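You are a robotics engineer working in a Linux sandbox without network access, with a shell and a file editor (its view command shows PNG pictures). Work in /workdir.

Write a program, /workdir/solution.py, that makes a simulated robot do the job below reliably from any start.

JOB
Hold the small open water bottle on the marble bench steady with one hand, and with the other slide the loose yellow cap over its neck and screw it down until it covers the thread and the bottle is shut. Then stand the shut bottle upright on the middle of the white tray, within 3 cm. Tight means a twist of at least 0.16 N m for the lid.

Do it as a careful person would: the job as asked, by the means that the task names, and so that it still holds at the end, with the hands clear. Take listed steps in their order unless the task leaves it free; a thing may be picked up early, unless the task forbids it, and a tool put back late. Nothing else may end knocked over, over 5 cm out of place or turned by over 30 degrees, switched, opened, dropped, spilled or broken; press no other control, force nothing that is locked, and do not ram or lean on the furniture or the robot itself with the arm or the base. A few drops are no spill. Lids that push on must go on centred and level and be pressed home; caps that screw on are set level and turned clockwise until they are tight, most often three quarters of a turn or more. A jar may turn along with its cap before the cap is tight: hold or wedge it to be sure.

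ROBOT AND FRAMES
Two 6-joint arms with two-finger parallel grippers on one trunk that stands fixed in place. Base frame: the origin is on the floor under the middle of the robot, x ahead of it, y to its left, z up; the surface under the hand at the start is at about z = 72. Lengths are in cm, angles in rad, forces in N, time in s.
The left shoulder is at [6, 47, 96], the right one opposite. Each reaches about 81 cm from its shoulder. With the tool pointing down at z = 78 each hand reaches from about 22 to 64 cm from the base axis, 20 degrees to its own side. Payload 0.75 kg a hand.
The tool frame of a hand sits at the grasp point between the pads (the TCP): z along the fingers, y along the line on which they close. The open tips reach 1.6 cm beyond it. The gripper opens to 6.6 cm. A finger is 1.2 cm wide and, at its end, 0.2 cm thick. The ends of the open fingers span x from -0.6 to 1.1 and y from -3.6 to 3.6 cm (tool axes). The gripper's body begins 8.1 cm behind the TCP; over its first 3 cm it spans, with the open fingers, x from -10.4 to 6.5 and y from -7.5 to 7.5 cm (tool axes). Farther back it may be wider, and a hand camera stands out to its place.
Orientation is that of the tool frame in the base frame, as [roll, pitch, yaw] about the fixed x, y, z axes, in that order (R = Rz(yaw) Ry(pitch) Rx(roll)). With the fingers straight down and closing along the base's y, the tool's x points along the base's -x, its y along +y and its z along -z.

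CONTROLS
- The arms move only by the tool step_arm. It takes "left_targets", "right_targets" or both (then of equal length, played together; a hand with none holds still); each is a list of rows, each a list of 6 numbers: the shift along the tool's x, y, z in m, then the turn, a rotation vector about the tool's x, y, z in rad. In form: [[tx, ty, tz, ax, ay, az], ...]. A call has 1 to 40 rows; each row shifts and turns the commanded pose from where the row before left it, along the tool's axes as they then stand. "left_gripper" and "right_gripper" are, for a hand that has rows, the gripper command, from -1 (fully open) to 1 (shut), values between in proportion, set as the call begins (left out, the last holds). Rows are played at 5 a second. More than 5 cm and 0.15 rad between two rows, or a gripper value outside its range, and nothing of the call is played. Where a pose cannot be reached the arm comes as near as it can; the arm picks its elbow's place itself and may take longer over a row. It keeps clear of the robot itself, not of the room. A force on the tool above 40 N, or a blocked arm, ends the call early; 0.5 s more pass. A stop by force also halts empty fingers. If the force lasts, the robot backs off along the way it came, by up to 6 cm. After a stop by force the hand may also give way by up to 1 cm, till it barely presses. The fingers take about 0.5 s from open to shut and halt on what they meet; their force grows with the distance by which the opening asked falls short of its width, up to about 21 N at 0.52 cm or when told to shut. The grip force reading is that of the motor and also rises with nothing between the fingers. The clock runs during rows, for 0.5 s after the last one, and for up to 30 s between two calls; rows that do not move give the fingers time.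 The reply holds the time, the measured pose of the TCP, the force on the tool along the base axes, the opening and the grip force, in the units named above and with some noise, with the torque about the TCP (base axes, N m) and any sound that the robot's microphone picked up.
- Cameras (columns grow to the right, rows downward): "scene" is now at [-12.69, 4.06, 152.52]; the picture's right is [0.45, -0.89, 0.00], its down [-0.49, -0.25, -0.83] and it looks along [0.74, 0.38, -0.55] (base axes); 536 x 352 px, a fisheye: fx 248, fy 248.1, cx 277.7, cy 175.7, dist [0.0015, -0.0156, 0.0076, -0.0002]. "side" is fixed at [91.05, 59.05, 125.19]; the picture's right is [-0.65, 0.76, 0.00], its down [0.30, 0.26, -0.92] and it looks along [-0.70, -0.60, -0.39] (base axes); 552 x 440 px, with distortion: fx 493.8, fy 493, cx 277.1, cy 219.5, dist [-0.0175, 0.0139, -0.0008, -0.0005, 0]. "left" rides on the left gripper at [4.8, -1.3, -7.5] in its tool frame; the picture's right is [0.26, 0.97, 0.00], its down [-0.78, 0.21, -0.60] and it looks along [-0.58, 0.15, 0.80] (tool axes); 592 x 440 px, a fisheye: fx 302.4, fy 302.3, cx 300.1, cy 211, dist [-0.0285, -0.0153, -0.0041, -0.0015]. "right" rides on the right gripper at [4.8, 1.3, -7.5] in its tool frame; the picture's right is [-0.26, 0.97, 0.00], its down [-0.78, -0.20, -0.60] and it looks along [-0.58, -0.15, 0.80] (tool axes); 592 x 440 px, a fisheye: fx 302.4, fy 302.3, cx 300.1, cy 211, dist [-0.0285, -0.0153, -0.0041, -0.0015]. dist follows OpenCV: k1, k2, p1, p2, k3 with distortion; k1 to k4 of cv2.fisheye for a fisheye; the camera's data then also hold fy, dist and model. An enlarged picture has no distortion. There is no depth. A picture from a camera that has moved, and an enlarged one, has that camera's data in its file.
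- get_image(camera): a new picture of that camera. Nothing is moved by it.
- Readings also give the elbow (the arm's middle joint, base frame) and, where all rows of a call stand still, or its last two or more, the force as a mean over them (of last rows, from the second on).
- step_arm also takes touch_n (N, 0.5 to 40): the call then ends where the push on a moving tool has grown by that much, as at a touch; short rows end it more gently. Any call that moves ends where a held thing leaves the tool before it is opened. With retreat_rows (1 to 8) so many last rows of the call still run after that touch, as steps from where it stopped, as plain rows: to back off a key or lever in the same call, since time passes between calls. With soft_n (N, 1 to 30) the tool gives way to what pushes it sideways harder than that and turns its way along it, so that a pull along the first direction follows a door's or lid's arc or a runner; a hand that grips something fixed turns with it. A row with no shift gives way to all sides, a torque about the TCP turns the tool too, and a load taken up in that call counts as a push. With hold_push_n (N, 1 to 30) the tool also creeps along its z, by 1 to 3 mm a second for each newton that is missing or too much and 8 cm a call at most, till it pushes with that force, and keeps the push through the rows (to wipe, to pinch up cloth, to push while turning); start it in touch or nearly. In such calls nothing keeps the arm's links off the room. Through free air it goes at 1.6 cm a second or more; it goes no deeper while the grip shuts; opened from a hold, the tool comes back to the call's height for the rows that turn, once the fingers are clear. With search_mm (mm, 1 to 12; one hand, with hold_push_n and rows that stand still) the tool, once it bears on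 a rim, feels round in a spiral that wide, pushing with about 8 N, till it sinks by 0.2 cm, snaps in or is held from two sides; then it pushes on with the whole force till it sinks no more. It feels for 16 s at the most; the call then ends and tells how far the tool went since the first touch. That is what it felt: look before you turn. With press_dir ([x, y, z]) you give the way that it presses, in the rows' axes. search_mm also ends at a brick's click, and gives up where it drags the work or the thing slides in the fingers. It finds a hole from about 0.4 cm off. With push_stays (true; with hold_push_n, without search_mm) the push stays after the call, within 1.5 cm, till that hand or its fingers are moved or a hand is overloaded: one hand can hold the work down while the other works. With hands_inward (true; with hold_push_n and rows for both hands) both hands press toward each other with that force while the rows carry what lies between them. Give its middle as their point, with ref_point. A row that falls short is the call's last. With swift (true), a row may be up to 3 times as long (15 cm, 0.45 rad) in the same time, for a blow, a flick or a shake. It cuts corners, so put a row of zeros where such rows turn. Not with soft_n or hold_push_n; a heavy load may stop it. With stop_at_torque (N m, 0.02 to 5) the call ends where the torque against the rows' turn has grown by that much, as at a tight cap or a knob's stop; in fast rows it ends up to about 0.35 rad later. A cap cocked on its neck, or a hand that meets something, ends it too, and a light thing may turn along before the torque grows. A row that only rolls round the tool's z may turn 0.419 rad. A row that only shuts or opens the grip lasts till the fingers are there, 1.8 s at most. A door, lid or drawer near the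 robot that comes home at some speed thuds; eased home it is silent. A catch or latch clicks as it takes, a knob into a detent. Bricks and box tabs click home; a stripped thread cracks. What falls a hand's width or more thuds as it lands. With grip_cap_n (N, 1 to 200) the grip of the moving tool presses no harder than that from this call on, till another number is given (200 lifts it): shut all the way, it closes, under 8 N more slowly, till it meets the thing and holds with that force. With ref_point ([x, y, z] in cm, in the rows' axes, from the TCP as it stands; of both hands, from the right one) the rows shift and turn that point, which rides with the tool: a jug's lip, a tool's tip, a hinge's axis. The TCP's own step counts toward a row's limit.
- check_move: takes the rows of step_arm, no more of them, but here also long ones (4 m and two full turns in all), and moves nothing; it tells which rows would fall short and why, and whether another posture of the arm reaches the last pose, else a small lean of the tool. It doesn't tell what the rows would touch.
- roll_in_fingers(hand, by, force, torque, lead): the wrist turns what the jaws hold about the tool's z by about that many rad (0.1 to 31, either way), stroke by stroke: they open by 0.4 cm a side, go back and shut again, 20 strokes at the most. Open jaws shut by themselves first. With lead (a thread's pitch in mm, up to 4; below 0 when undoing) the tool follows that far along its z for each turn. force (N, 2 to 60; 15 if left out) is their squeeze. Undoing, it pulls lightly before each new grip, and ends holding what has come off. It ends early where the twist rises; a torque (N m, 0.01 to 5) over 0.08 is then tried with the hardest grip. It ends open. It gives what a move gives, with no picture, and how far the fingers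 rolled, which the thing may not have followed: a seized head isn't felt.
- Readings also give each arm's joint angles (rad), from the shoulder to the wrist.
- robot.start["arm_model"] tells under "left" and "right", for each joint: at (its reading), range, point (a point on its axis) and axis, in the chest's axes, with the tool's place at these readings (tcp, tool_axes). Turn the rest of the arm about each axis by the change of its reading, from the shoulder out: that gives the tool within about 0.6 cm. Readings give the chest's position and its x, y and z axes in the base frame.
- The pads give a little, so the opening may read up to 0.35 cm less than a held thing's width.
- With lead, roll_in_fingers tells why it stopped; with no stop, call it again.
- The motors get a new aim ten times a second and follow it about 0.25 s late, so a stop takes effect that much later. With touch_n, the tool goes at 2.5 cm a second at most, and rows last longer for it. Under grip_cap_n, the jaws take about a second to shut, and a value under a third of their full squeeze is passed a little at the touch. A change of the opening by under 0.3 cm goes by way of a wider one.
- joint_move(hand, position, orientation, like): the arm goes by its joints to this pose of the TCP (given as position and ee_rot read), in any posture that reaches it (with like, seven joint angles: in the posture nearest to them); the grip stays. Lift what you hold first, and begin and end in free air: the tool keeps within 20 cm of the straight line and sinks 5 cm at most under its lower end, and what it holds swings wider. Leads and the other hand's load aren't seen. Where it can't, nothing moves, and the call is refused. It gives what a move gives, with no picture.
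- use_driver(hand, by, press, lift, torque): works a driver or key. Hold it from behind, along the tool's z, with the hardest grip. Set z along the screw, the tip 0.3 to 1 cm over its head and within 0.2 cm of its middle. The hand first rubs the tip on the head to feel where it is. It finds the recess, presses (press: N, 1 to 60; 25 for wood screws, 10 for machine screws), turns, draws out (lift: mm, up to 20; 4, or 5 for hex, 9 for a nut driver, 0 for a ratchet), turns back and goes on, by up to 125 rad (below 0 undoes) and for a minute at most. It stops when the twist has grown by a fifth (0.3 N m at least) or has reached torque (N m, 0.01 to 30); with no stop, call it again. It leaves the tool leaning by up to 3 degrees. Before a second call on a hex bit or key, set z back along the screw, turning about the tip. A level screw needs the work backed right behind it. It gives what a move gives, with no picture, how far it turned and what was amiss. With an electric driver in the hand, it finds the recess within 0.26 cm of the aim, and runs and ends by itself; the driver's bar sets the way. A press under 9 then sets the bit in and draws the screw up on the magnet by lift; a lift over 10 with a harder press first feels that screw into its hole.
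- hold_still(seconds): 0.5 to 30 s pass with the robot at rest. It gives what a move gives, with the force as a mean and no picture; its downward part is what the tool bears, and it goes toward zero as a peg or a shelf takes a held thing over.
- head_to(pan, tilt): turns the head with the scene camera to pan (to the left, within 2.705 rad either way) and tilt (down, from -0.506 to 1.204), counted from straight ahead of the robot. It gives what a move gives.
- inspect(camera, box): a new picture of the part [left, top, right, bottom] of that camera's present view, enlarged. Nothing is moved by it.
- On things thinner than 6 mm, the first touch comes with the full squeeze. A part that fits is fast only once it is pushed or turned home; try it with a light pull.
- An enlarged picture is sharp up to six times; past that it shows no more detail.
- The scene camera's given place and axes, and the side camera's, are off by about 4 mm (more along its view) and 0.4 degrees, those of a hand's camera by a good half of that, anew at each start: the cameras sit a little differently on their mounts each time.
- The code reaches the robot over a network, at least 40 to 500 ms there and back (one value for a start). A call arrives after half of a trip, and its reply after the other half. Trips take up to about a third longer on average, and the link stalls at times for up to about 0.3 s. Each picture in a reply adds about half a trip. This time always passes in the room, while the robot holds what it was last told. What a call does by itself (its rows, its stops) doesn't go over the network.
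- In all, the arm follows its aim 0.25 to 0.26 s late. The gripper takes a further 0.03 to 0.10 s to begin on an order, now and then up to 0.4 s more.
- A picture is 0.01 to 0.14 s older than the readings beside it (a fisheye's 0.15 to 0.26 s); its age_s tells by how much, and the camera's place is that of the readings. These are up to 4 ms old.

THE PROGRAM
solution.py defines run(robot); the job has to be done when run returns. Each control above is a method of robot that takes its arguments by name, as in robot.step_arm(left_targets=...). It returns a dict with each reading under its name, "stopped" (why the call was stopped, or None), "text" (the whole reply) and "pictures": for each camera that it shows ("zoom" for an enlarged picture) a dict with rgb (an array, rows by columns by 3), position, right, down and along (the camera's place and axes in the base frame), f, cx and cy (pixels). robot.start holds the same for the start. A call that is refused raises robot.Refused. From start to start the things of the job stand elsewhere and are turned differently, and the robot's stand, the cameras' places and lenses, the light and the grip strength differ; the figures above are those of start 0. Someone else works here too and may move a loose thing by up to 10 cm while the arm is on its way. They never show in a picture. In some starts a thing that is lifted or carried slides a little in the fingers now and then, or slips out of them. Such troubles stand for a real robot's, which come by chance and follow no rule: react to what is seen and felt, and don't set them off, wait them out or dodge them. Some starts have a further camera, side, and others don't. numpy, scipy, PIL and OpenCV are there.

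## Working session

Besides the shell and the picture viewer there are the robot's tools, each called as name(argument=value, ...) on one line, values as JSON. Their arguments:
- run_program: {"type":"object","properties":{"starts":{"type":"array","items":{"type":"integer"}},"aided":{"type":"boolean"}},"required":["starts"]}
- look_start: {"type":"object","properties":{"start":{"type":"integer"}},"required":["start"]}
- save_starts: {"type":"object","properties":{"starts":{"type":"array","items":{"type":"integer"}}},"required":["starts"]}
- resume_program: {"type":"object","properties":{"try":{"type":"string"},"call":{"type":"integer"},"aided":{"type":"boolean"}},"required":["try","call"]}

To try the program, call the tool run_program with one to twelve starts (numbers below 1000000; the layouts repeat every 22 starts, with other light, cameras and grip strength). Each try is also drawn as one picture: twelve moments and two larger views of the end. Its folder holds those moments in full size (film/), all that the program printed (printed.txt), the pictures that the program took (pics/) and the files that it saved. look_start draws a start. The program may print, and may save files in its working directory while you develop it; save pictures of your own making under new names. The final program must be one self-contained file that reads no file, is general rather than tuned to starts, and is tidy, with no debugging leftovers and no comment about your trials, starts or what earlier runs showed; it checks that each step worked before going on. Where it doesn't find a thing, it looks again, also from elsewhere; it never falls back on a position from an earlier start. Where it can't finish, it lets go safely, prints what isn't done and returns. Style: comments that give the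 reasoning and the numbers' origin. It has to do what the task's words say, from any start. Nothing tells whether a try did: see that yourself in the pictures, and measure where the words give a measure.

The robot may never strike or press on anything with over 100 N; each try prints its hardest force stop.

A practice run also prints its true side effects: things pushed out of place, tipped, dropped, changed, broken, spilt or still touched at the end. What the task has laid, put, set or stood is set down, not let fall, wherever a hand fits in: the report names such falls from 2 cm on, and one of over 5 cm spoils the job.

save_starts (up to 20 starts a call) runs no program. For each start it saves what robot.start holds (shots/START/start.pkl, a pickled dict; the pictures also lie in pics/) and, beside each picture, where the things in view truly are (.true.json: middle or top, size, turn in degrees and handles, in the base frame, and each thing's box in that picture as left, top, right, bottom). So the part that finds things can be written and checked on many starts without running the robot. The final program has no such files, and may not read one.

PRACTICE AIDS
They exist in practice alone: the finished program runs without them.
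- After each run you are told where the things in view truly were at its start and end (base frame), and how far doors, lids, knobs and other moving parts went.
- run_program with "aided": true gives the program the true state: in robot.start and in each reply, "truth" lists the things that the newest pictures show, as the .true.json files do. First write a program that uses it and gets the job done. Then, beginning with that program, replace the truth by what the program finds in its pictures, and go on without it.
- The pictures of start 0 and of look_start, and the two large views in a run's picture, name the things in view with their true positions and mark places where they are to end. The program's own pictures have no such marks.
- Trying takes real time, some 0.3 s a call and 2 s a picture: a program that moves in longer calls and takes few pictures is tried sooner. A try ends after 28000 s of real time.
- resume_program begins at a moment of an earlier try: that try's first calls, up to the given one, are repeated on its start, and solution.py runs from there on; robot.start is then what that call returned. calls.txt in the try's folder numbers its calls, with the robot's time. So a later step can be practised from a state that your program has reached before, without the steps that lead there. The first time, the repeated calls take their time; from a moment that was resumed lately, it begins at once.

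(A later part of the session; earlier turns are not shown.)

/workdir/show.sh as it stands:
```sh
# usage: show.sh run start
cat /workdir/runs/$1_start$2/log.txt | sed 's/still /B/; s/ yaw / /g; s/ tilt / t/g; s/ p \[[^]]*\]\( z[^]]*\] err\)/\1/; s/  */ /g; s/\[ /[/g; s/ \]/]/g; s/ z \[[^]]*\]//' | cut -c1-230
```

```bash
cd /workdir; for s in 1 8 9; do echo == $s; sh show.sh 026 $s | grep -E "spot|neck r|carry|lower|released|under|tray now|TROUBLE|survey" | sed 's/ T \[[^]]*\]//' | cut -c1-170; done
```

```text
== 1
survey ring [52.06 -7.02 91.85] cap [38.52 -19.51 72.65] tray (array([46.5, 25.5, 73.9]), np.float64(1.5707963267948966)) B[52.4, -7.5, 82.6] -152.0 t0; lid [39.0, -20.0,
spot [35.5 -5.5 91.85] -1.5915517816541538
[25.8] neck right err [-0.07 -0.15 -0.48] F [13.2 12.2 0.2] w 2.54 19.4 B[52.4, -7.5, 82.7] -152.0 t0; lid [39.0, -20.0, 72.6] -90.0 t0;
[27.8] carry sunk 0.04 right err [-0.17 -0.21 -1.28] F [4.5 4.6 -8.1] w 2.54 19.9 B[52.3, -7.8, 82.8] -153.0 t1; lid [39.0, -20.0, 72.6] -90.0 t0;
[29.9] carry sunk 2.06 right err [0. 0.02 0.77] F [5.4 5.7 -1.5] w 2.42 20.3 B[52.5, -7.4, 82.7] -153.0 t0; lid [39.0, -20.0, 72.6] -90.0 t0;
[32.3] lower right err [-0.01 -0.04 0.27] F [-15.8 -12.2 -0.2] w 2.42 20.4 B[52.4, -7.4, 82.8] -153.0 t1; lid [39.0, -20.0, 72.6] -90.0 t0;
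[33.8] lower right err [-0.05 -0.05 0.2] F [-17.5 -13.2 -5.6] w 2.42 20.3 B[52.3, -7.5, 82.7] -153.0 t1; lid [39.0, -20.0, 72.6] -90.0 t0;
[35.8] released right err [0.06 -0.09 0.24] F [-8.8 -8. -1.3] w 6.58 0.2 B[52.1, -7.5, 82.6] -153.0 t0; lid [39.0, -20.0, 72.6] -90.0 t0;
[40.9] neck right err [-0.1 -0.03 -0.23] F [1.6 1. 6.5] w 2.53 20.3 B[52.0, -7.5, 82.7] -153.0 t0; lid [39.0, -20.0, 72.6] -90.0 t0;
[42.9] carry sunk 0.07 right err [-0.28 -0.18 -1.35] F [-1.7 -0.9 -12.6] w 2.53 19.8 B[51.7, -7.7, 82.7] -153.0 t0; lid [39.0, -20.0, 72.6] -90.0 t0;
[45.0] carry sunk 0.06 right err [-0.05 -0.05 -0.53] F [2.8 1.1 -12.8] w 2.53 20.3 B[52.2, -7.5, 83.6] -154.0 t1; lid [39.0, -20.0, 72.6] -90.0 t0;
[46.9] carry sunk 0.12 right err [0.11 -0.1 0.12] F [14.9 14.3 -6.5] w 2.53 20.0 B[52.4, -7.4, 84.2] -153.0 t2; lid [39.0, -20.0, 72.6] -90.0 t0;
[49.2] carry sunk 0.09 right err [0.22 0.06 0.24] F [19.2 16.3 -5.6] w 2.53 20.0 B[50.0, -7.0, 84.4] -152.0 t2; lid [39.0, -20.0, 72.6] -90.0 t0;
[51.6] carry sunk 0.12 right err [0.16 -0.11 -0.] F [17.6 17.1 -5.8] w 2.53 20.5 B[47.3, -6.9, 84.1] -150.0 t2; lid [39.0, -20.0, 72.6] -90.0 t0;
[53.9] carry sunk 0.11 right err [-0.03 0.25 0.23] F [16.5 16.1 -6.8] w 2.53 19.8 B[44.7, -6.3, 84.4] -147.0 t2; lid [39.0, -20.0, 72.6] -90.0 t0;
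[56.1] carry sunk 0.09 right err [-0.04 -0.06 0.1] F [15. 16.2 -6.4] w 2.53 19.7 B[42.1, -6.3, 84.3] -146.0 t2; lid [39.0, -20.0, 72.6] -90.0 t0;
[58.4] carry sunk 0.12 right err [-0.11 -0.11 0.31] F [14.3 15.3 -5.6] w 2.53 20.1 B[39.6, -6.1, 84.4] -143.0 t2; lid [39.0, -20.0, 72.6] -90.0 t0;
[60.7] carry sunk 0.10 right err [-0.11 -0.11 0.26] F [12.3 16.4 -5.8] w 2.53 20.2 B[37.2, -5.8, 84.4] -141.0 t2; lid [39.0, -20.0, 72.6] -90.0 t0;
[62.7] carry sunk 0.06 right err [-0.22 -0.12 0.28] F [10.6 16.6 -8.8] w 2.53 20.3 B[36.0, -5.8, 84.4] -140.0 t2; lid [39.0, -20.0, 72.6] -90.0 t0;
[66.3] lower right err [-0.05 -0.24 0.88] F [-8.7 -13.1 -4.3] w 2.53 20.7 B[36.1, -5.9, 83.6] -140.0 t2; lid [39.0, -20.0, 72.6] -90.0 t0;
[67.8] lower right err [-0.04 0.08 0.56] F [-0.3 1. 3.3] w 2.53 20.3 B[36.2, -5.5, 83.3] -140.0 t2; lid [39.0, -20.0, 72.6] -90.0 t0;
[69.3] lower right err [-0.02 0.11 0.21] F [-1.2 0.8 2.9] w 2.53 19.9 B[36.2, -5.5, 82.9] -139.0 t2; lid [39.0, -20.0, 72.6] -90.0 t0;
[70.8] lower right err [0.09 0.13 0.01] F [0.8 1.8 4.8] w 2.53 19.7 B[36.3, -5.5, 82.7] -140.0 t2; lid [39.0, -20.0, 72.6] -90.0 t0;
[72.3] lower right err [0.2 0.23 0.01] F [4.1 5. 6.6] w 2.53 20.5 B[36.3, -5.4, 82.7] -140.0 t1; lid [39.0, -20.0, 72.6] -90.0 t0;
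[75.1] released right err [0.18 0.19 -0.01] F [-2.3 -3.1 -2.] w 6.58 0.1 B[36.5, -5.2, 82.6] -140.0 t0; lid [39.0, -20.0, 72.6] -90.0 t0;
survey ring [36.18 -4.85 91.85] cap [38.52 -19.5 72.65] tray (array([46.5, 25.5, 73.9]), np.float64(1.5707963267948966)) B[36.5, -5.2, 82.6] -140.0 t0; lid [39.0, -20.0, 
[194.6] under cap left err [-0.15 -0.02 0.01] F [5.9 -9.7 -3.1] w 2.53 19.8 B[36.5, -5.2, 82.7] -143.0 t0; lid [36.4, -5.2, 93.0] -26.0 t0;
[196.3] carry sunk 0.00 left err [-0.04 0.12 -1.08] F [7.3 -12.2 -16.2] w 2.46 19.2 B[36.4, -5.0, 84.9] -142.0 t1; lid [36.3, -5.1, 95.3] -26.0 t1;
[197.6] carry sunk 0.00 left err [-0.04 0.09 -0.31] F [0.3 -0.7 -14.5] w 2.46 18.7 B[36.5, -5.2, 85.7] -142.0 t1; lid [36.3, -5.1, 96.0] -26.0 t1;
[200.3] carry sunk 0.00 left err [0.01 -0.13 0.23] F [9.7 -14.7 -15.1] w 2.46 18.9 B[39.2, 2.1, 86.2] -136.0 t2; lid [38.9, 2.3, 96.6] -19.0 t2;
[203.2] carry sunk 0.00 left err [-0.02 0.1 0.29] F [9.8 -12.3 -15.5] w 2.46 19.1 B[41.8, 9.9, 86.3] -129.0 t2; lid [41.5, 10.0, 96.6] -12.0 t2;
[205.9] carry sunk 0.00 left err [-0.13 -0.12 0.45] F [11.5 -10.1 -15.2] w 2.46 18.2 B[44.1, 17.4, 86.4] -120.0 t1; lid [44.0, 17.4, 96.8] -4.0 t1;
tray now (array([46. , 25.5, 73.9]), np.float64(1.5707963267948966)) cap [-0.55 -0.13 1.3]
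[208.9] carry sunk 0.00 left err [-0.56 0.05 0.66] F [12.2 -8.1 -14.4] w 2.46 18.7 B[46.9, 25.3, 86.7] -111.0 t1; lid [46.7, 25.3, 97.0] 6.0 t1;
[213.3] lower left err [0.01 0.08 0.93] F [-9.6 6.7 5.5] w 2.46 18.6 B[47.3, 25.4, 83.9] -111.0 t1; lid [47.3, 25.3, 94.3] 6.0 t1;
[214.8] lower left err [0.01 0.02 0.56] F [-8.7 6.2 5.] w 2.46 19.0 B[47.3, 25.4, 83.6] -111.0 t1; lid [47.3, 25.2, 93.9] 6.0 t1;
[216.3] lower left err [0.05 -0.03 0.13] F [-5.9 5. 6.] w 2.46 18.6 B[47.3, 25.2, 83.1] -111.0 t1; lid [47.3, 25.2, 93.5] 6.0 t1;
[217.9] lower left err [0.09 0.02 0.05] F [-8. 4. 8.8] w 2.5 19.1 B[47.4, 25.3, 83.1] -111.0 t0; lid [47.4, 25.2, 93.4] 6.0 t0;
[219.4] lower left err [0.11 0.02 0.04] F [1.4 1.3 4.] w 2.53 20.3 B[47.4, 25.3, 83.1] -110.0 t0; lid [47.4, 25.2, 93.4] 6.0 t0;
[221.3] released left err [0.06 -0.02 -0.09] F [2.2 0.9 3.1] w 6.53 0.1 B[47.4, 25.3, 83.0] -110.0 t0; lid [47.4, 25.3, 93.4] 6.0 t0;
survey ring [47.23 25.88 92.25] cap [38.59 -19.54 72.65] tray (array([46.5, 25.5, 73.9]), np.float64(1.5707963267948966)) B[47.4, 25.3, 83.0] -110.0 t0; lid [47.4, 25.3, 
== 8
survey ring [35.17 -18.56 91.85] cap [44.19 -19.53 72.65] tray (array([40. , 19.5, 73.9]), np.float64(0.5759586531581288)) B[34.8, -19.0, 82.6] 133.0 t0; lid [44.0, -20.0
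spot [31.5 -13. 91.85] -1.7690045281453877
[26.9] neck right err [0.14 0.13 0.06] F [2. 1.4 -1.1] w 2.48 32.8 B[34.8, -19.0, 82.7] 133.0 t0; lid [44.0, -20.0, 72.6] -90.0 t0;
[29.1] carry sunk 0.00 right err [-0.15 0.04 -0.41] F [-1.6 0.9 -15.8] w 2.48 33.1 B[34.6, -19.1, 83.7] 134.0 t1; lid [44.0, -20.0, 72.6] -90.0 t0;
[31.3] carry sunk -0.07 right err [-0.02 0.02 0.06] F [5.2 6.5 -10.4] w 2.48 32.7 B[34.8, -19.0, 84.2] 134.0 t1; lid [44.0, -20.0, 72.6] -90.0 t0;
[33.8] carry sunk -0.00 right err [-0.12 -0.01 -0.12] F [-9. -10.9 -3.4] w 2.48 32.9 B[33.2, -17.0, 83.9] 137.0 t1; lid [44.0, -20.0, 72.6] -90.0 t0;
[36.4] carry sunk -0.05 right err [-0.05 0.01 -0.02] F [-9.6 -12.1 -6.5] w 2.48 33.3 B[31.9, -14.9, 84.1] 140.0 t1; lid [44.0, -20.0, 72.6] -90.0 t0;
[38.6] carry sunk -0.05 right err [-0.03 -0.04 -0.04] F [-7. -10.7 -3.] w 2.48 33.4 B[31.2, -13.7, 84.0] 143.0 t0; lid [44.0, -20.0, 72.6] -90.0 t0;
[42.4] lower right err [0.02 -0.04 0.38] F [1.4 3.4 3.9] w 2.48 33.3 B[31.1, -13.7, 83.0] 142.0 t1; lid [44.0, -20.0, 72.6] -90.0 t0;
[43.9] lower right err [0.07 -0.05 0.04] F [0.1 -1.4 4.7] w 2.48 32.9 B[31.2, -13.7, 82.7] 142.0 t1; lid [44.0, -20.0, 72.6] -90.0 t0;
[45.5] lower right err [0.07 0.15 0.04] F [-1.2 -0.1 8.2] w 2.48 32.4 B[31.2, -13.6, 82.7] 143.0 t0; lid [44.0, -20.0, 72.6] -90.0 t0;
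[47.1] lower right err [0.24 0.15 0.04] F [-3.8 -3.1 6.4] w 2.48 32.4 B[31.3, -13.6, 82.7] 142.0 t1; lid [44.0, -20.0, 72.6] -90.0 t0;
[49.1] released right err [0.16 0.09 -0.34] F [1.8 -0.3 3.8] w 6.58 0.0 B[31.1, -13.6, 82.6] 142.0 t0; lid [44.0, -20.0, 72.6] -90.0 t0;
survey ring [31.46 -13.2 91.85] cap [44.16 -19.53 72.65] tray (array([40. , 19.5, 73.9]), np.float64(0.5759586531581288)) B[31.1, -13.6, 82.6] 142.0 t0; lid [44.0, -20.0,
[166.9] under cap left err [-0.06 0.03 0.01] F [2.4 -3.1 -3.3] w 2.77 33.4 B[31.2, -13.8, 82.7] 142.0 t0; lid [31.1, -13.8, 93.0] -63.0 t0;
[168.7] carry sunk 0.00 left err [-0.11 0.2 -1.72] F [7.5 -16.7 -16.] w 2.71 33.0 B[31.0, -13.6, 84.3] 142.0 t0; lid [31.0, -13.5, 94.6] -63.0 t0;
[170.1] carry sunk 0.00 left err [-0.15 0.17 -0.17] F [1.2 -1.9 -13.9] w 2.73 33.3 B[31.0, -13.7, 85.8] 142.0 t1; lid [30.9, -13.5, 96.2] -64.0 t1;
[172.9] carry sunk 0.00 left err [0.11 0.12 0.54] F [8.1 -15.6 -14.9] w 2.71 33.4 B[33.3, -6.1, 86.5] 151.0 t3; lid [33.1, -5.6, 96.8] -55.0 t3;
[175.7] carry sunk 0.00 left err [0.18 0.03 0.87] F [9. -12.6 -15.1] w 2.71 33.1 B[35.5, 1.7, 86.7] 157.0 t3; lid [35.1, 2.1, 97.1] -48.0 t3;
[178.5] carry sunk 0.00 left err [0.1 0.02 0.99] F [7.1 -10.5 -16.] w 2.55 33.7 B[37.3, 9.7, 86.5] 164.0 t3; lid [36.8, 10.0, 96.9] -42.0 t3;
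tray now (array([40. , 19.5, 73.9]), np.float64(0.5759586531581288)) cap [-1.92 0.2 1.3]
[181.3] carry sunk 0.00 left err [-1.79 0.25 1.33] F [9.3 -8.6 -15.8] w 2.55 32.4 B[39.4, 17.5, 86.9] 172.0 t4; lid [38.7, 17.9, 97.2] -34.0 t4;
tray now (array([40. , 19.5, 73.9]), np.float64(0.5759586531581288)) cap [-0.08 0.01 1.3]
[183.9] carry sunk 0.00 left err [-0.08 0.11 0.97] F [-10. 3.9 4.5] w 2.55 32.8 B[41.5, 19.1, 86.5] 173.0 t4; lid [40.9, 19.5, 96.8] -33.0 t4;
[188.8] lower left err [0.05 -0.03 0.7] F [-4.6 4.2 6.1] w 2.55 32.7 B[41.5, 19.2, 83.2] 173.0 t3; lid [41.1, 19.3, 93.6] -32.0 t3;
[190.5] lower left err [-0.02 -0.11 0.63] F [-7.8 5.1 6.6] w 2.55 32.9 B[41.5, 19.1, 83.1] 173.0 t3; lid [41.0, 19.2, 93.5] -33.0 t3;
[192.0] lower left err [0.07 -0.03 0.6] F [-2.3 -0.7 9.6] w 2.55 32.7 B[41.5, 19.1, 83.1] 173.0 t2; lid [41.1, 19.3, 93.5] -33.0 t2;
[194.9] released left err [0.08 -0.04 0.61] F [-0.2 1.2 1.6] w 6.55 0.0 B[41.9, 18.9, 83.0] 173.0 t0; lid [41.9, 18.9, 93.4] -33.0 t0;
survey ring [42.35 19.53 92.25] cap [44.14 -19.47 72.65] tray (array([40. , 19.5, 73.9]), np.float64(0.5759586531581288)) B[41.9, 18.9, 83.0] 173.0 t0; lid [41.9, 18.9, 9
[227.5] under cap left err [-0.04 0.05 -0.1] F [2.7 -4.9 3.1] w 2.48 33.1 B[41.9, 19.0, 83.0] 173.0 t0; lid [41.9, 19.0, 93.4] -33.0 t0;
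tray now (array([40. , 19.5, 73.9]), np.float64(0.5759586531581288)) cap [-0.8 -0.2 1.3]
[229.3] carry sunk 0.00 left err [-0.89 -0.02 -0.66] F [9.3 -7.3 -19.3] w 2.48 33.4 B[41.8, 19.2, 85.3] 173.0 t0; lid [41.9, 19.2, 95.7] -32.0 t0;
tray now (array([40. , 19.5, 73.9]), np.float64(0.5759586531581288)) cap [0.02 0.04 1.3]
[231.6] carry sunk 0.00 left err [-0.05 0.16 -0.13] F [-3.5 1.2 -16.2] w 2.48 32.7 B[42.6, 19.2, 85.9] 173.0 t1; lid [42.6, 19.4, 96.2] -33.0 t1;
tray now (array([40. , 19.5, 73.9]), np.float64(0.5759586531581288)) cap [0.07 -0.08 1.3]
[234.3] carry sunk 0.00 left err [0.15 0.01 0.09] F [9.3 -8.8 -15.7] w 2.48 32.8 B[40.6, 19.0, 86.1] 165.0 t1; lid [40.5, 19.2, 96.5] -41.0 t1;
[239.0] lower left err [-0.02 0. 0.6] F [-8.1 3.5 6.7] w 2.48 33.6 B[40.4, 19.0, 83.7] 164.0 t1; lid [40.4, 19.1, 94.0] -41.0 t1;
[240.6] lower left err [0.08 0.04 0.23] F [-6.4 5.6 6.5] w 2.48 32.6 B[40.5, 19.0, 83.3] 165.0 t1; lid [40.5, 19.2, 93.6] -41.0 t1;
[242.1] lower left err [0.12 0.02 0.04] F [-5.9 6.1 7.7] w 2.48 32.3 B[40.6, 19.0, 83.1] 165.0 t1; lid [40.5, 19.1, 93.4] -41.0 t1;
[243.7] lower left err [0.08 -0.08 0.02] F [3.1 1. 8.3] w 2.48 32.5 B[40.5, 18.9, 83.1] 165.0 t1; lid [40.5, 19.0, 93.4] -41.0 t1;
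[245.7] released left err [0.04 -0.08 -0.12] F [0. 0.1 4.] w 6.6 0.1 B[40.6, 18.8, 83.0] 165.0 t0; lid [40.6, 18.8, 93.4] -41.0 t0;
survey ring [41.09 19.39 92.25] cap [44.14 -19.47 72.65] tray (array([40. , 19.5, 73.9]), np.float64(0.5759586531581288)) B[40.6, 18.8, 83.0] 165.0 t0; lid [40.6, 18.8, 9
== 9
survey ring [41.71 -7.55 91.85] cap [38.99 -25.18 72.65] tray (array([40. , 16.5, 73.9]), np.float64(1.6755160819145565)) B[41.4, -7.4, 82.6] 119.0 t0; lid [39.0, -25.0, 
[117.8] under cap left err [0.01 0.01 -0.06] F [-6.8 10.9 3.5] w 2.42 32.8 B[41.4, -6.9, 82.7] 119.0 t0; lid [41.4, -6.9, 93.0] -9.0 t0;
[119.5] carry sunk 0.00 left err [0.11 0.14 -1.59] F [9.4 -15.6 -17.2] w 2.42 32.7 B[41.3, -6.7, 84.4] 119.0 t1; lid [41.5, -6.8, 94.8] -8.0 t1;
[120.8] carry sunk 0.00 left err [-0.1 0. -0.27] F [2.1 -2.3 -14.4] w 2.42 32.9 B[41.2, -7.0, 85.7] 119.0 t1; lid [41.3, -6.9, 96.1] -9.0 t0;
[123.5] carry sunk 0.00 left err [-0.05 -0.21 0.47] F [10.1 -15.1 -14.2] w 2.42 32.6 B[40.7, 0.8, 86.5] 123.0 t1; lid [40.7, 0.9, 96.8] -5.0 t1;
[126.4] carry sunk 0.00 left err [-0.06 0.01 0.78] F [9.4 -12.9 -15.1] w 2.42 33.5 B[40.1, 9.0, 86.8] 128.0 t1; lid [40.0, 9.2, 97.1] 0.0 t1;
tray now (array([39.5, 16. , 73.9]), np.float64(1.6755160819145565)) cap [-0.45 0.91 1.3]
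[129.2] carry sunk 0.00 left err [-0.46 0.94 1.03] F [8.5 -9.6 -16.3] w 2.38 33.2 B[39.2, 17.4, 87.0] 130.0 t2; lid [39.4, 17.2, 97.4] 2.0 t2;
tray now (array([39.5, 16. , 73.9]), np.float64(1.6755160819145565)) cap [0.03 -0.04 1.3]
[131.2] carry sunk 0.00 left err [-0.02 -0.06 0.97] F [-9.2 6.6 0.8] w 2.38 32.9 B[39.2, 16.2, 87.0] 128.0 t2; lid [39.3, 15.9, 97.3] 0.0 t2;
[135.8] lower left err [-0.04 -0.07 0.51] F [2.2 -3.3 6.] w 2.35 33.1 B[38.8, 16.6, 83.5] 127.0 t6; lid [39.4, 15.8, 93.8] -1.0 t6;
[137.3] lower left err [0.04 0.05 0.26] F [-6.6 5.7 6.8] w 2.35 33.1 B[38.8, 16.7, 83.2] 128.0 t6; lid [39.5, 15.9, 93.5] 0.0 t6;
[138.8] lower left err [0.01 -0.02 0.24] F [-5.4 6.3 10.3] w 2.35 32.9 B[38.8, 16.6, 83.2] 128.0 t6; lid [39.4, 15.8, 93.5] 0.0 t6;
[140.3] lower left err [0.03 -0.04 0.23] F [-0.7 -0.8 5.2] w 2.33 32.8 B[38.9, 16.6, 83.2] 128.0 t6; lid [39.5, 15.8, 93.5] 0.0 t6;
[142.2] released left err [0.03 0.04 -0.25] F [2.1 -3.3 5.3] w 6.6 0.0 B[38.2, 17.5, 83.0] 127.0 t0; lid [38.2, 17.5, 93.4] 0.0 t0;
survey ring [39.03 17.82 92.25] cap [39.09 -25.27 72.65] tray (array([39.5, 16.5, 73.9]), np.float64(1.7278759594743862)) B[38.2, 17.5, 83.0] 127.0 t0; lid [38.2, 17.5, 9
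```

```bash
cd /workdir; for s in 6 9; do echo == $s; sh show.sh 026 $s | grep -E "held|sight|seat|turned|regrip|TIGHT" | sed 's/ T \[[^ ]* [^ ]* / T /' | cut -c1-190; done; sh show.sh 026 10 | grep -B12 -A3 TROUBLE | cut -c1-200
```

```text
== 6
[90.2] held left err [0.1 0.03 -0.] F [-4.2 10.4 5.4] T -0.1] w 5.88 31.4 B[37.3, -10.7, 82.7] -177.0 t0; lid [39.0, -25.0, 72.6] -90.0 t0;
 sight cap [37.15 -10.98 95.64] [1.11 0.08] 0.91 ring [37.09 -11.32 91.83] 0.82 off [0.06 0.34 3.81] in tool [-0.15 -0.04 1.35]
 sight cap [37.03 -11.4 94.43] [0.4 0.83] 0.9 ring [37.11 -11.34 91.82] 0.82 off [-0.07 -0.06 2.61] in tool [-0.12 -0.05 1.35]
 sight cap [37.11 -11.34 94.24] [0.05 0.42] 0.89 ring [37.11 -11.34 91.81] 0.77 off [0.01 -0. 2.43] in tool [-0.15 -0.08 1.38]
[125.7] seat right err [0.05 -0.06 0.04] F [2.2 2.7 6.4] T -0.03] w 3.05 32.2 B[37.3, -10.8, 82.7] -177.0 t0; lid [37.3, -10.8, 93.9] -97.0 t1;
CHECKPOINT seated 84
[128.8] turned 1.19 L 0.08 right p [36.98 -11.31 94.3] F [3.5 3.6 4.9] T 0.03] w 3.05 31.7 B[37.3, -10.8, 82.7] -177.0 t0; lid [37.3, -10.9, 93.5] -165.0 t0;
[131.5] turned 2.12 L -0.06 right p [37. -11.32 94.08] F [-3.4 -4.5 1.9] T 0.06] w 3.05 31.9 B[37.2, -10.8, 82.7] -177.0 t0; lid [37.2, -10.9, 93.3] 142.0 t0;
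[140.8] regrip right err [0.05 0.06 -0.03] F [-9.7 -13.3 -0.1] T -0.01] w 3.02 31.8 B[37.3, -10.8, 82.6] -178.0 t0; lid [37.3, -10.8, 93.3] 139.0 t0;
[143.8] turned 3.31 L -0.01 right p [37.06 -11.3 94.23] F [-1.9 -3.6 1.8] T 0.07] w 3.02 32.0 B[37.3, -10.8, 82.7] -178.0 t0; lid [37.3, -10.8, 93.2] 71.0 t0;
[145.6] turned 3.60 L -0.08 right p [37.06 -11.29 94.2] F [-4. -4.4 2.5] T 0.04] w 3.0 31.5 B[37.3, -10.8, 82.7] -178.0 t0; lid [37.3, -10.8, 93.2] 54.0 t0;
[147.3] turned 3.85 L 0.01 right p [37.05 -11.29 94.2] F [-12.1 -12.5 -0.2] T 0.09] w 3.0 31.5 B[37.3, -10.8, 82.7] -178.0 t0; lid [37.3, -10.8, 93.2] 40.0 t0;
[149.1] turned 4.10 L -0.05 right p [37.04 -11.27 94.18] F [4.3 5.3 8.1] T 0.11] w 3.02 32.0 B[37.3, -10.8, 82.7] -178.0 t0; lid [37.3, -10.8, 93.2] 26.0 t0;
[150.7] turned 4.35 L -0.06 right p [37.04 -11.27 94.18] F [-7.3 -8.3 -0.1] T 0.07] w 3.02 32.1 B[37.3, -10.8, 82.7] -178.0 t0; lid [37.3, -10.8, 93.1] 11.0 t0;
[152.4] turned 4.60 L 0.11 right p [37.03 -11.27 94.17] F [-10.1 -10.3 0.3] T 0.09] w 3.02 31.9 B[37.3, -10.8, 82.7] -178.0 t0; lid [37.3, -10.8, 93.1] -3.0 t0;
[154.2] turned 4.85 L 0.01 right p [37.04 -11.24 94.15] F [-1.5 -1.6 2.4] T 0.1] w 3.02 32.0 B[37.3, -10.8, 82.7] -178.0 t0; lid [37.3, -10.8, 93.1] -17.0 t1;
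[156.0] turned 5.10 L 0.05 right p [37.01 -11.25 94.14] F [-6.2 -7.8 0.4] T 0.1] w 3.02 31.9 B[37.3, -10.8, 82.7] -178.0 t0; lid [37.3, -10.8, 93.1] -32.0 t1;
[157.8] turned 5.35 L -0.06 right p [36.99 -11.25 94.13] F [2.4 4.1 7.1] T 0.08] w 3.02 31.9 B[37.3, -10.8, 82.7] -178.0 t0; lid [37.3, -10.8, 93.1] -46.0 t0;
[159.5] turned 5.60 L -0.01 right p [36.98 -11.23 94.1] F [0.4 2.1 5.9] T 0.1] w 3.02 31.8 B[37.3, -10.7, 82.7] -178.0 t0; lid [37.3, -10.8, 93.1] -60.0 t0;
[161.2] turned 5.85 L -0.02 right p [36.95 -11.22 94.1] F [-7. -8. 1.2] T 0.08] w 3.02 31.8 B[37.2, -10.8, 82.7] -178.0 t0; lid [37.3, -10.8, 93.1] -74.0 t0;
[162.9] turned 6.10 L -0.08 right p [36.94 -11.21 94.08] F [-4.2 -3.6 2.4] T 0.07] w 3.02 32.0 B[37.2, -10.8, 82.7] -178.0 t0; lid [37.3, -10.8, 93.0] -89.0 t0;
[164.6] turned 6.34 L -0.21 right p [36.91 -11.18 94.06] F [-4.7 -6.3 0.3] T 0.23] w 3.02 31.8 B[37.2, -10.7, 82.7] -178.0 t0; lid [37.2, -10.8, 93.0] -102.0 t0;
[166.1] turned 6.39 L -0.16 right p [36.9 -11.17 94.05] F [-0.4 0. 1.8] T 0.3] w 3.02 32.5 B[37.2, -10.7, 82.7] -178.0 t0; lid [37.2, -10.8, 93.0] -105.0 t0;
[167.7] turned 6.45 L -0.2 right p [36.89 -11.16 94.05] F [-0.9 0.5 2.7] T 0.32] w 3.02 32.3 B[37.2, -10.7, 82.7] -179.0 t0; lid [37.2, -10.8, 93.0] -108.0 t0;
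[169.4] turned 6.51 L -0.31 right p [36.89 -11.16 94.05] F [-2.5 -1.7 1.6] T 0.35] w 3.02 31.8 B[37.2, -10.7, 82.7] -179.0 t0; lid [37.2, -10.8, 93.0] -112.0 t0;
[171.0] turned 6.57 L -0.28 right p [36.87 -11.13 94.05] F [-4.7 -4.7 0.3] T 0.41] w 3.02 31.8 B[37.2, -10.7, 82.7] -179.0 t0; lid [37.2, -10.7, 93.0] -115.0 t0;
TIGHT after 6.57 twist 0.36
== 9
[34.5] held left err [-0.01 -0.03 0.02] F [-6.6 12.6 9.5] T 0.03] w 5.81 32.6 B[41.4, -7.4, 82.7] 119.0 t0; lid [39.0, -25.0, 72.6] -90.0 t0;
 sight cap [42.14 -7.57 96.5] [-0.57 1.61] 0.95 ring [41.76 -7.61 91.84] 0.97 off [0.37 0.03 4.66] in tool [0.03 -0.04 1.26]
 sight cap [41.84 -7.56 94.47] [0.16 1.04] 0.91 ring [41.82 -7.57 91.87] 0.9 off [0.02 0.01 2.6] in tool [0.03 -0.06 1.23]
[63.9] seat right err [-0.08 0.02 0.14] F [18.8 21.5 5.3] T -0.02] w 3.02 33.2 B[41.5, -7.5, 82.7] 119.0 t1; lid [41.6, -7.5, 93.3] -99.0 t0;
CHECKPOINT seated 50
[66.8] turned 1.20 L -0.03 right p [41.82 -7.57 94.59] F [4. 4.6 -5.4] T 0.08] w 3.02 33.3 B[41.5, -7.5, 82.7] 119.0 t1; lid [41.7, -7.5, 93.3] -167.0 t1;
[69.3] turned 2.13 L -0.03 right p [41.82 -7.7 94.55] F [-1. -0.3 -6.9] T 0.06] w 3.02 32.8 B[41.5, -7.5, 82.7] 119.0 t1; lid [41.8, -7.6, 93.2] 139.0 t2;
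[78.9] regrip right err [-0.21 0.14 0.] F [8.2 11.3 -0.1] T -0.05] w 2.88 33.0 B[41.1, -7.7, 82.7] 119.0 t1; lid [41.1, -7.9, 93.3] -161.0 t1;
[81.8] turned 3.32 L 0.03 right p [42.18 -8.13 94.32] F [11.6 13.7 0.5] T 0.11] w 2.88 32.9 B[41.6, -7.4, 82.7] 119.0 t1; lid [41.7, -7.6, 93.2] 131.0 t1;
[83.3] turned 3.60 L -0.02 right p [42.12 -8.18 94.31] F [18.6 20. 4.6] T 0.11] w 2.88 33.2 B[41.7, -7.4, 82.7] 120.0 t1; lid [41.8, -7.5, 93.2] 115.0 t1;
[84.8] turned 3.85 L -0.05 right p [41.95 -8.18 94.29] F [-7.5 -8.5 -3.9] T 0.02] w 2.88 32.7 B[41.7, -7.3, 82.7] 120.0 t1; lid [41.8, -7.5, 93.2] 101.0 t1;
[86.3] turned 4.10 L -0.12 right p [41.92 -8.13 94.26] F [-5.1 -4. -3.5] T 0.1] w 2.88 32.9 B[41.8, -7.3, 82.7] 120.0 t1; lid [41.9, -7.4, 93.1] 87.0 t1;
[87.8] turned 4.35 L -0.15 right p [41.83 -8.1 94.28] F [-3. -2. -1.6] T 0.05] w 2.88 32.5 B[41.8, -7.3, 82.7] 120.0 t1; lid [42.0, -7.4, 93.2] 72.0 t1;
[89.3] turned 4.60 L -0.13 right p [41.72 -8.01 94.28] F [-9. -8.6 -4.] T 0.07] w 2.88 33.3 B[41.9, -7.3, 82.7] 120.0 t1; lid [42.1, -7.4, 93.2] 58.0 t1;
[90.8] turned 4.85 L -0.12 right p [41.62 -7.92 94.33] F [-12.6 -10.6 -6.5] T 0.11] w 2.88 33.0 B[41.9, -7.3, 82.8] 120.0 t2; lid [42.1, -7.5, 93.2] 44.0 t2;
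[92.3] turned 5.09 L -0.08 right p [41.52 -7.84 94.35] F [-10.8 -7.4 -5.2] T 0.1] w 2.88 33.0 B[41.8, -7.3, 82.8] 120.0 t2; lid [42.1, -7.5, 93.2] 30.0 t2;
[93.8] turned 5.34 L -0.12 right p [41.46 -7.73 94.35] F [-0.1 4.9 -0.2] T 0.19] w 2.88 32.4 B[41.8, -7.3, 82.8] 120.0 t2; lid [42.1, -7.6, 93.2] 16.0 t2;
[95.3] turned 5.58 L -0.27 right p [41.39 -7.6 94.37] F [-10.6 -6.3 -4.5] T 0.27] w 2.88 33.0 B[41.8, -7.3, 82.8] 120.0 t2; lid [42.1, -7.6, 93.2] 2.0 t2;
[96.6] turned 5.64 L -0.27 right p [41.37 -7.58 94.38] F [-3.9 1. -1.6] T 0.36] w 2.88 32.7 B[41.8, -7.3, 82.8] 120.0 t2; lid [42.1, -7.6, 93.2] -1.0 t2;
[97.9] turned 5.69 L -0.29 right p [41.36 -7.56 94.38] F [-12.1 -7.2 -5.6] T 0.35] w 2.88 33.1 B[41.7, -7.4, 82.9] 120.0 t2; lid [42.0, -7.7, 93.2] -4.0 t2;
[99.2] turned 5.76 L -0.32 right p [41.4 -7.54 94.4] F [-9.8 -6.5 -5.4] T 0.35] w 2.86 32.9 B[41.7, -7.4, 82.9] 120.0 t2; lid [42.0, -7.7, 93.2] -7.0 t2;
[100.5] turned 5.81 L -0.33 right p [41.39 -7.53 94.42] F [-2.8 1.4 -1.2] T 0.48] w 2.86 32.7 B[41.7, -7.4, 82.9] 119.0 t3; lid [42.0, -7.7, 93.2] -9.0 t3;
TIGHT after 5.81 twist 0.385
[93.0] held left err [0.12 -0.01 -0.05] F [-4.4 6.8 5.] T [0. 0. -0.02] w 5.8 32.8 B[35.8, -6.1, 82.7] 63.0 t0; lid [39.0, -20.0, 72.6] -90.0 t0;
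 check [36.15 -5.91 91.85] B[35.8, -6.1, 82.7] 63.0 t0; lid [39.0, -20.0, 72.6] -90.0 t0;
 look right True (298, 308) shift [-0.14 0.72 -0.03] twist [3.76 -0.6 -5.25]
 cap [39.35 -19.75 72.65]
 look right True (220, 233) shift [-0.02 0.65 0.] twist [3.35 -0.9 -5.87]
 cap [39.35 -19.75 72.65]
 look right True (167, 181) shift [0.03 0.59 0.02] twist [3.12 -0.98 -6.06]
 cap [39.38 -19.74 72.65]
[110.1] at cap right err [0.09 0.04 0.02] F [-3.3 -3.2 5.] T [-0.2 0.17 0.12] w 6.57 0.1 B[35.9, -6.2, 82.7] 63.0 t0; lid [39.0, -20.0, 72.6] -90.0 t0;
[112.3] cap right err [0.1 0.05 0.01] F [-3.4 -2.5 6.8] T [-0.06 -0.02 0.1] w 3.04 32.8 B[35.9, -6.2, 82.7] 63.0 t0; lid [39.0, -20.0, 72.6] -90.0 t0;
 look right True (292, 316) shift [-0.34 0.76 0.04] twist [3.64 0.45 -4.19]
 sight cap [35.54 -5.76 95.94] [1.62 -0.1] 0.87 ring [36.56 -5.8 91.87] 0.42 off [-1.02 0.04 4.07] in tool [0.18 0.03 1.49]
TROUBLE: cap and neck are not to be made out B[35.9, -6.2, 82.7] 63.0 t0; lid [35.3, -6.1, 96.2] -101.0 t2;
 look right True (129, 135) shift [0.02 0.61 0.04] twist [3.34 -0.91 -5.99]
 swing left asked [0.34 -0.58 2.02 -0.01 1.77 0.33] got [0.35 -0.57 0. 2.02 -0.01 1.77 0.33] place [21.86 41.5 108.41] [22.19 41.32 108.14]
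survey ring [36.21 -5.96 91.85] cap [39.24 -19.57 72.65] tray (array([40.5, 34. , 73.9]), np.float64(0.3665191429188092)) B[35.9, -6.2, 82.6] 63.0 t0; lid [39.2, -20.3, 75.3] -91.0 t1;
```

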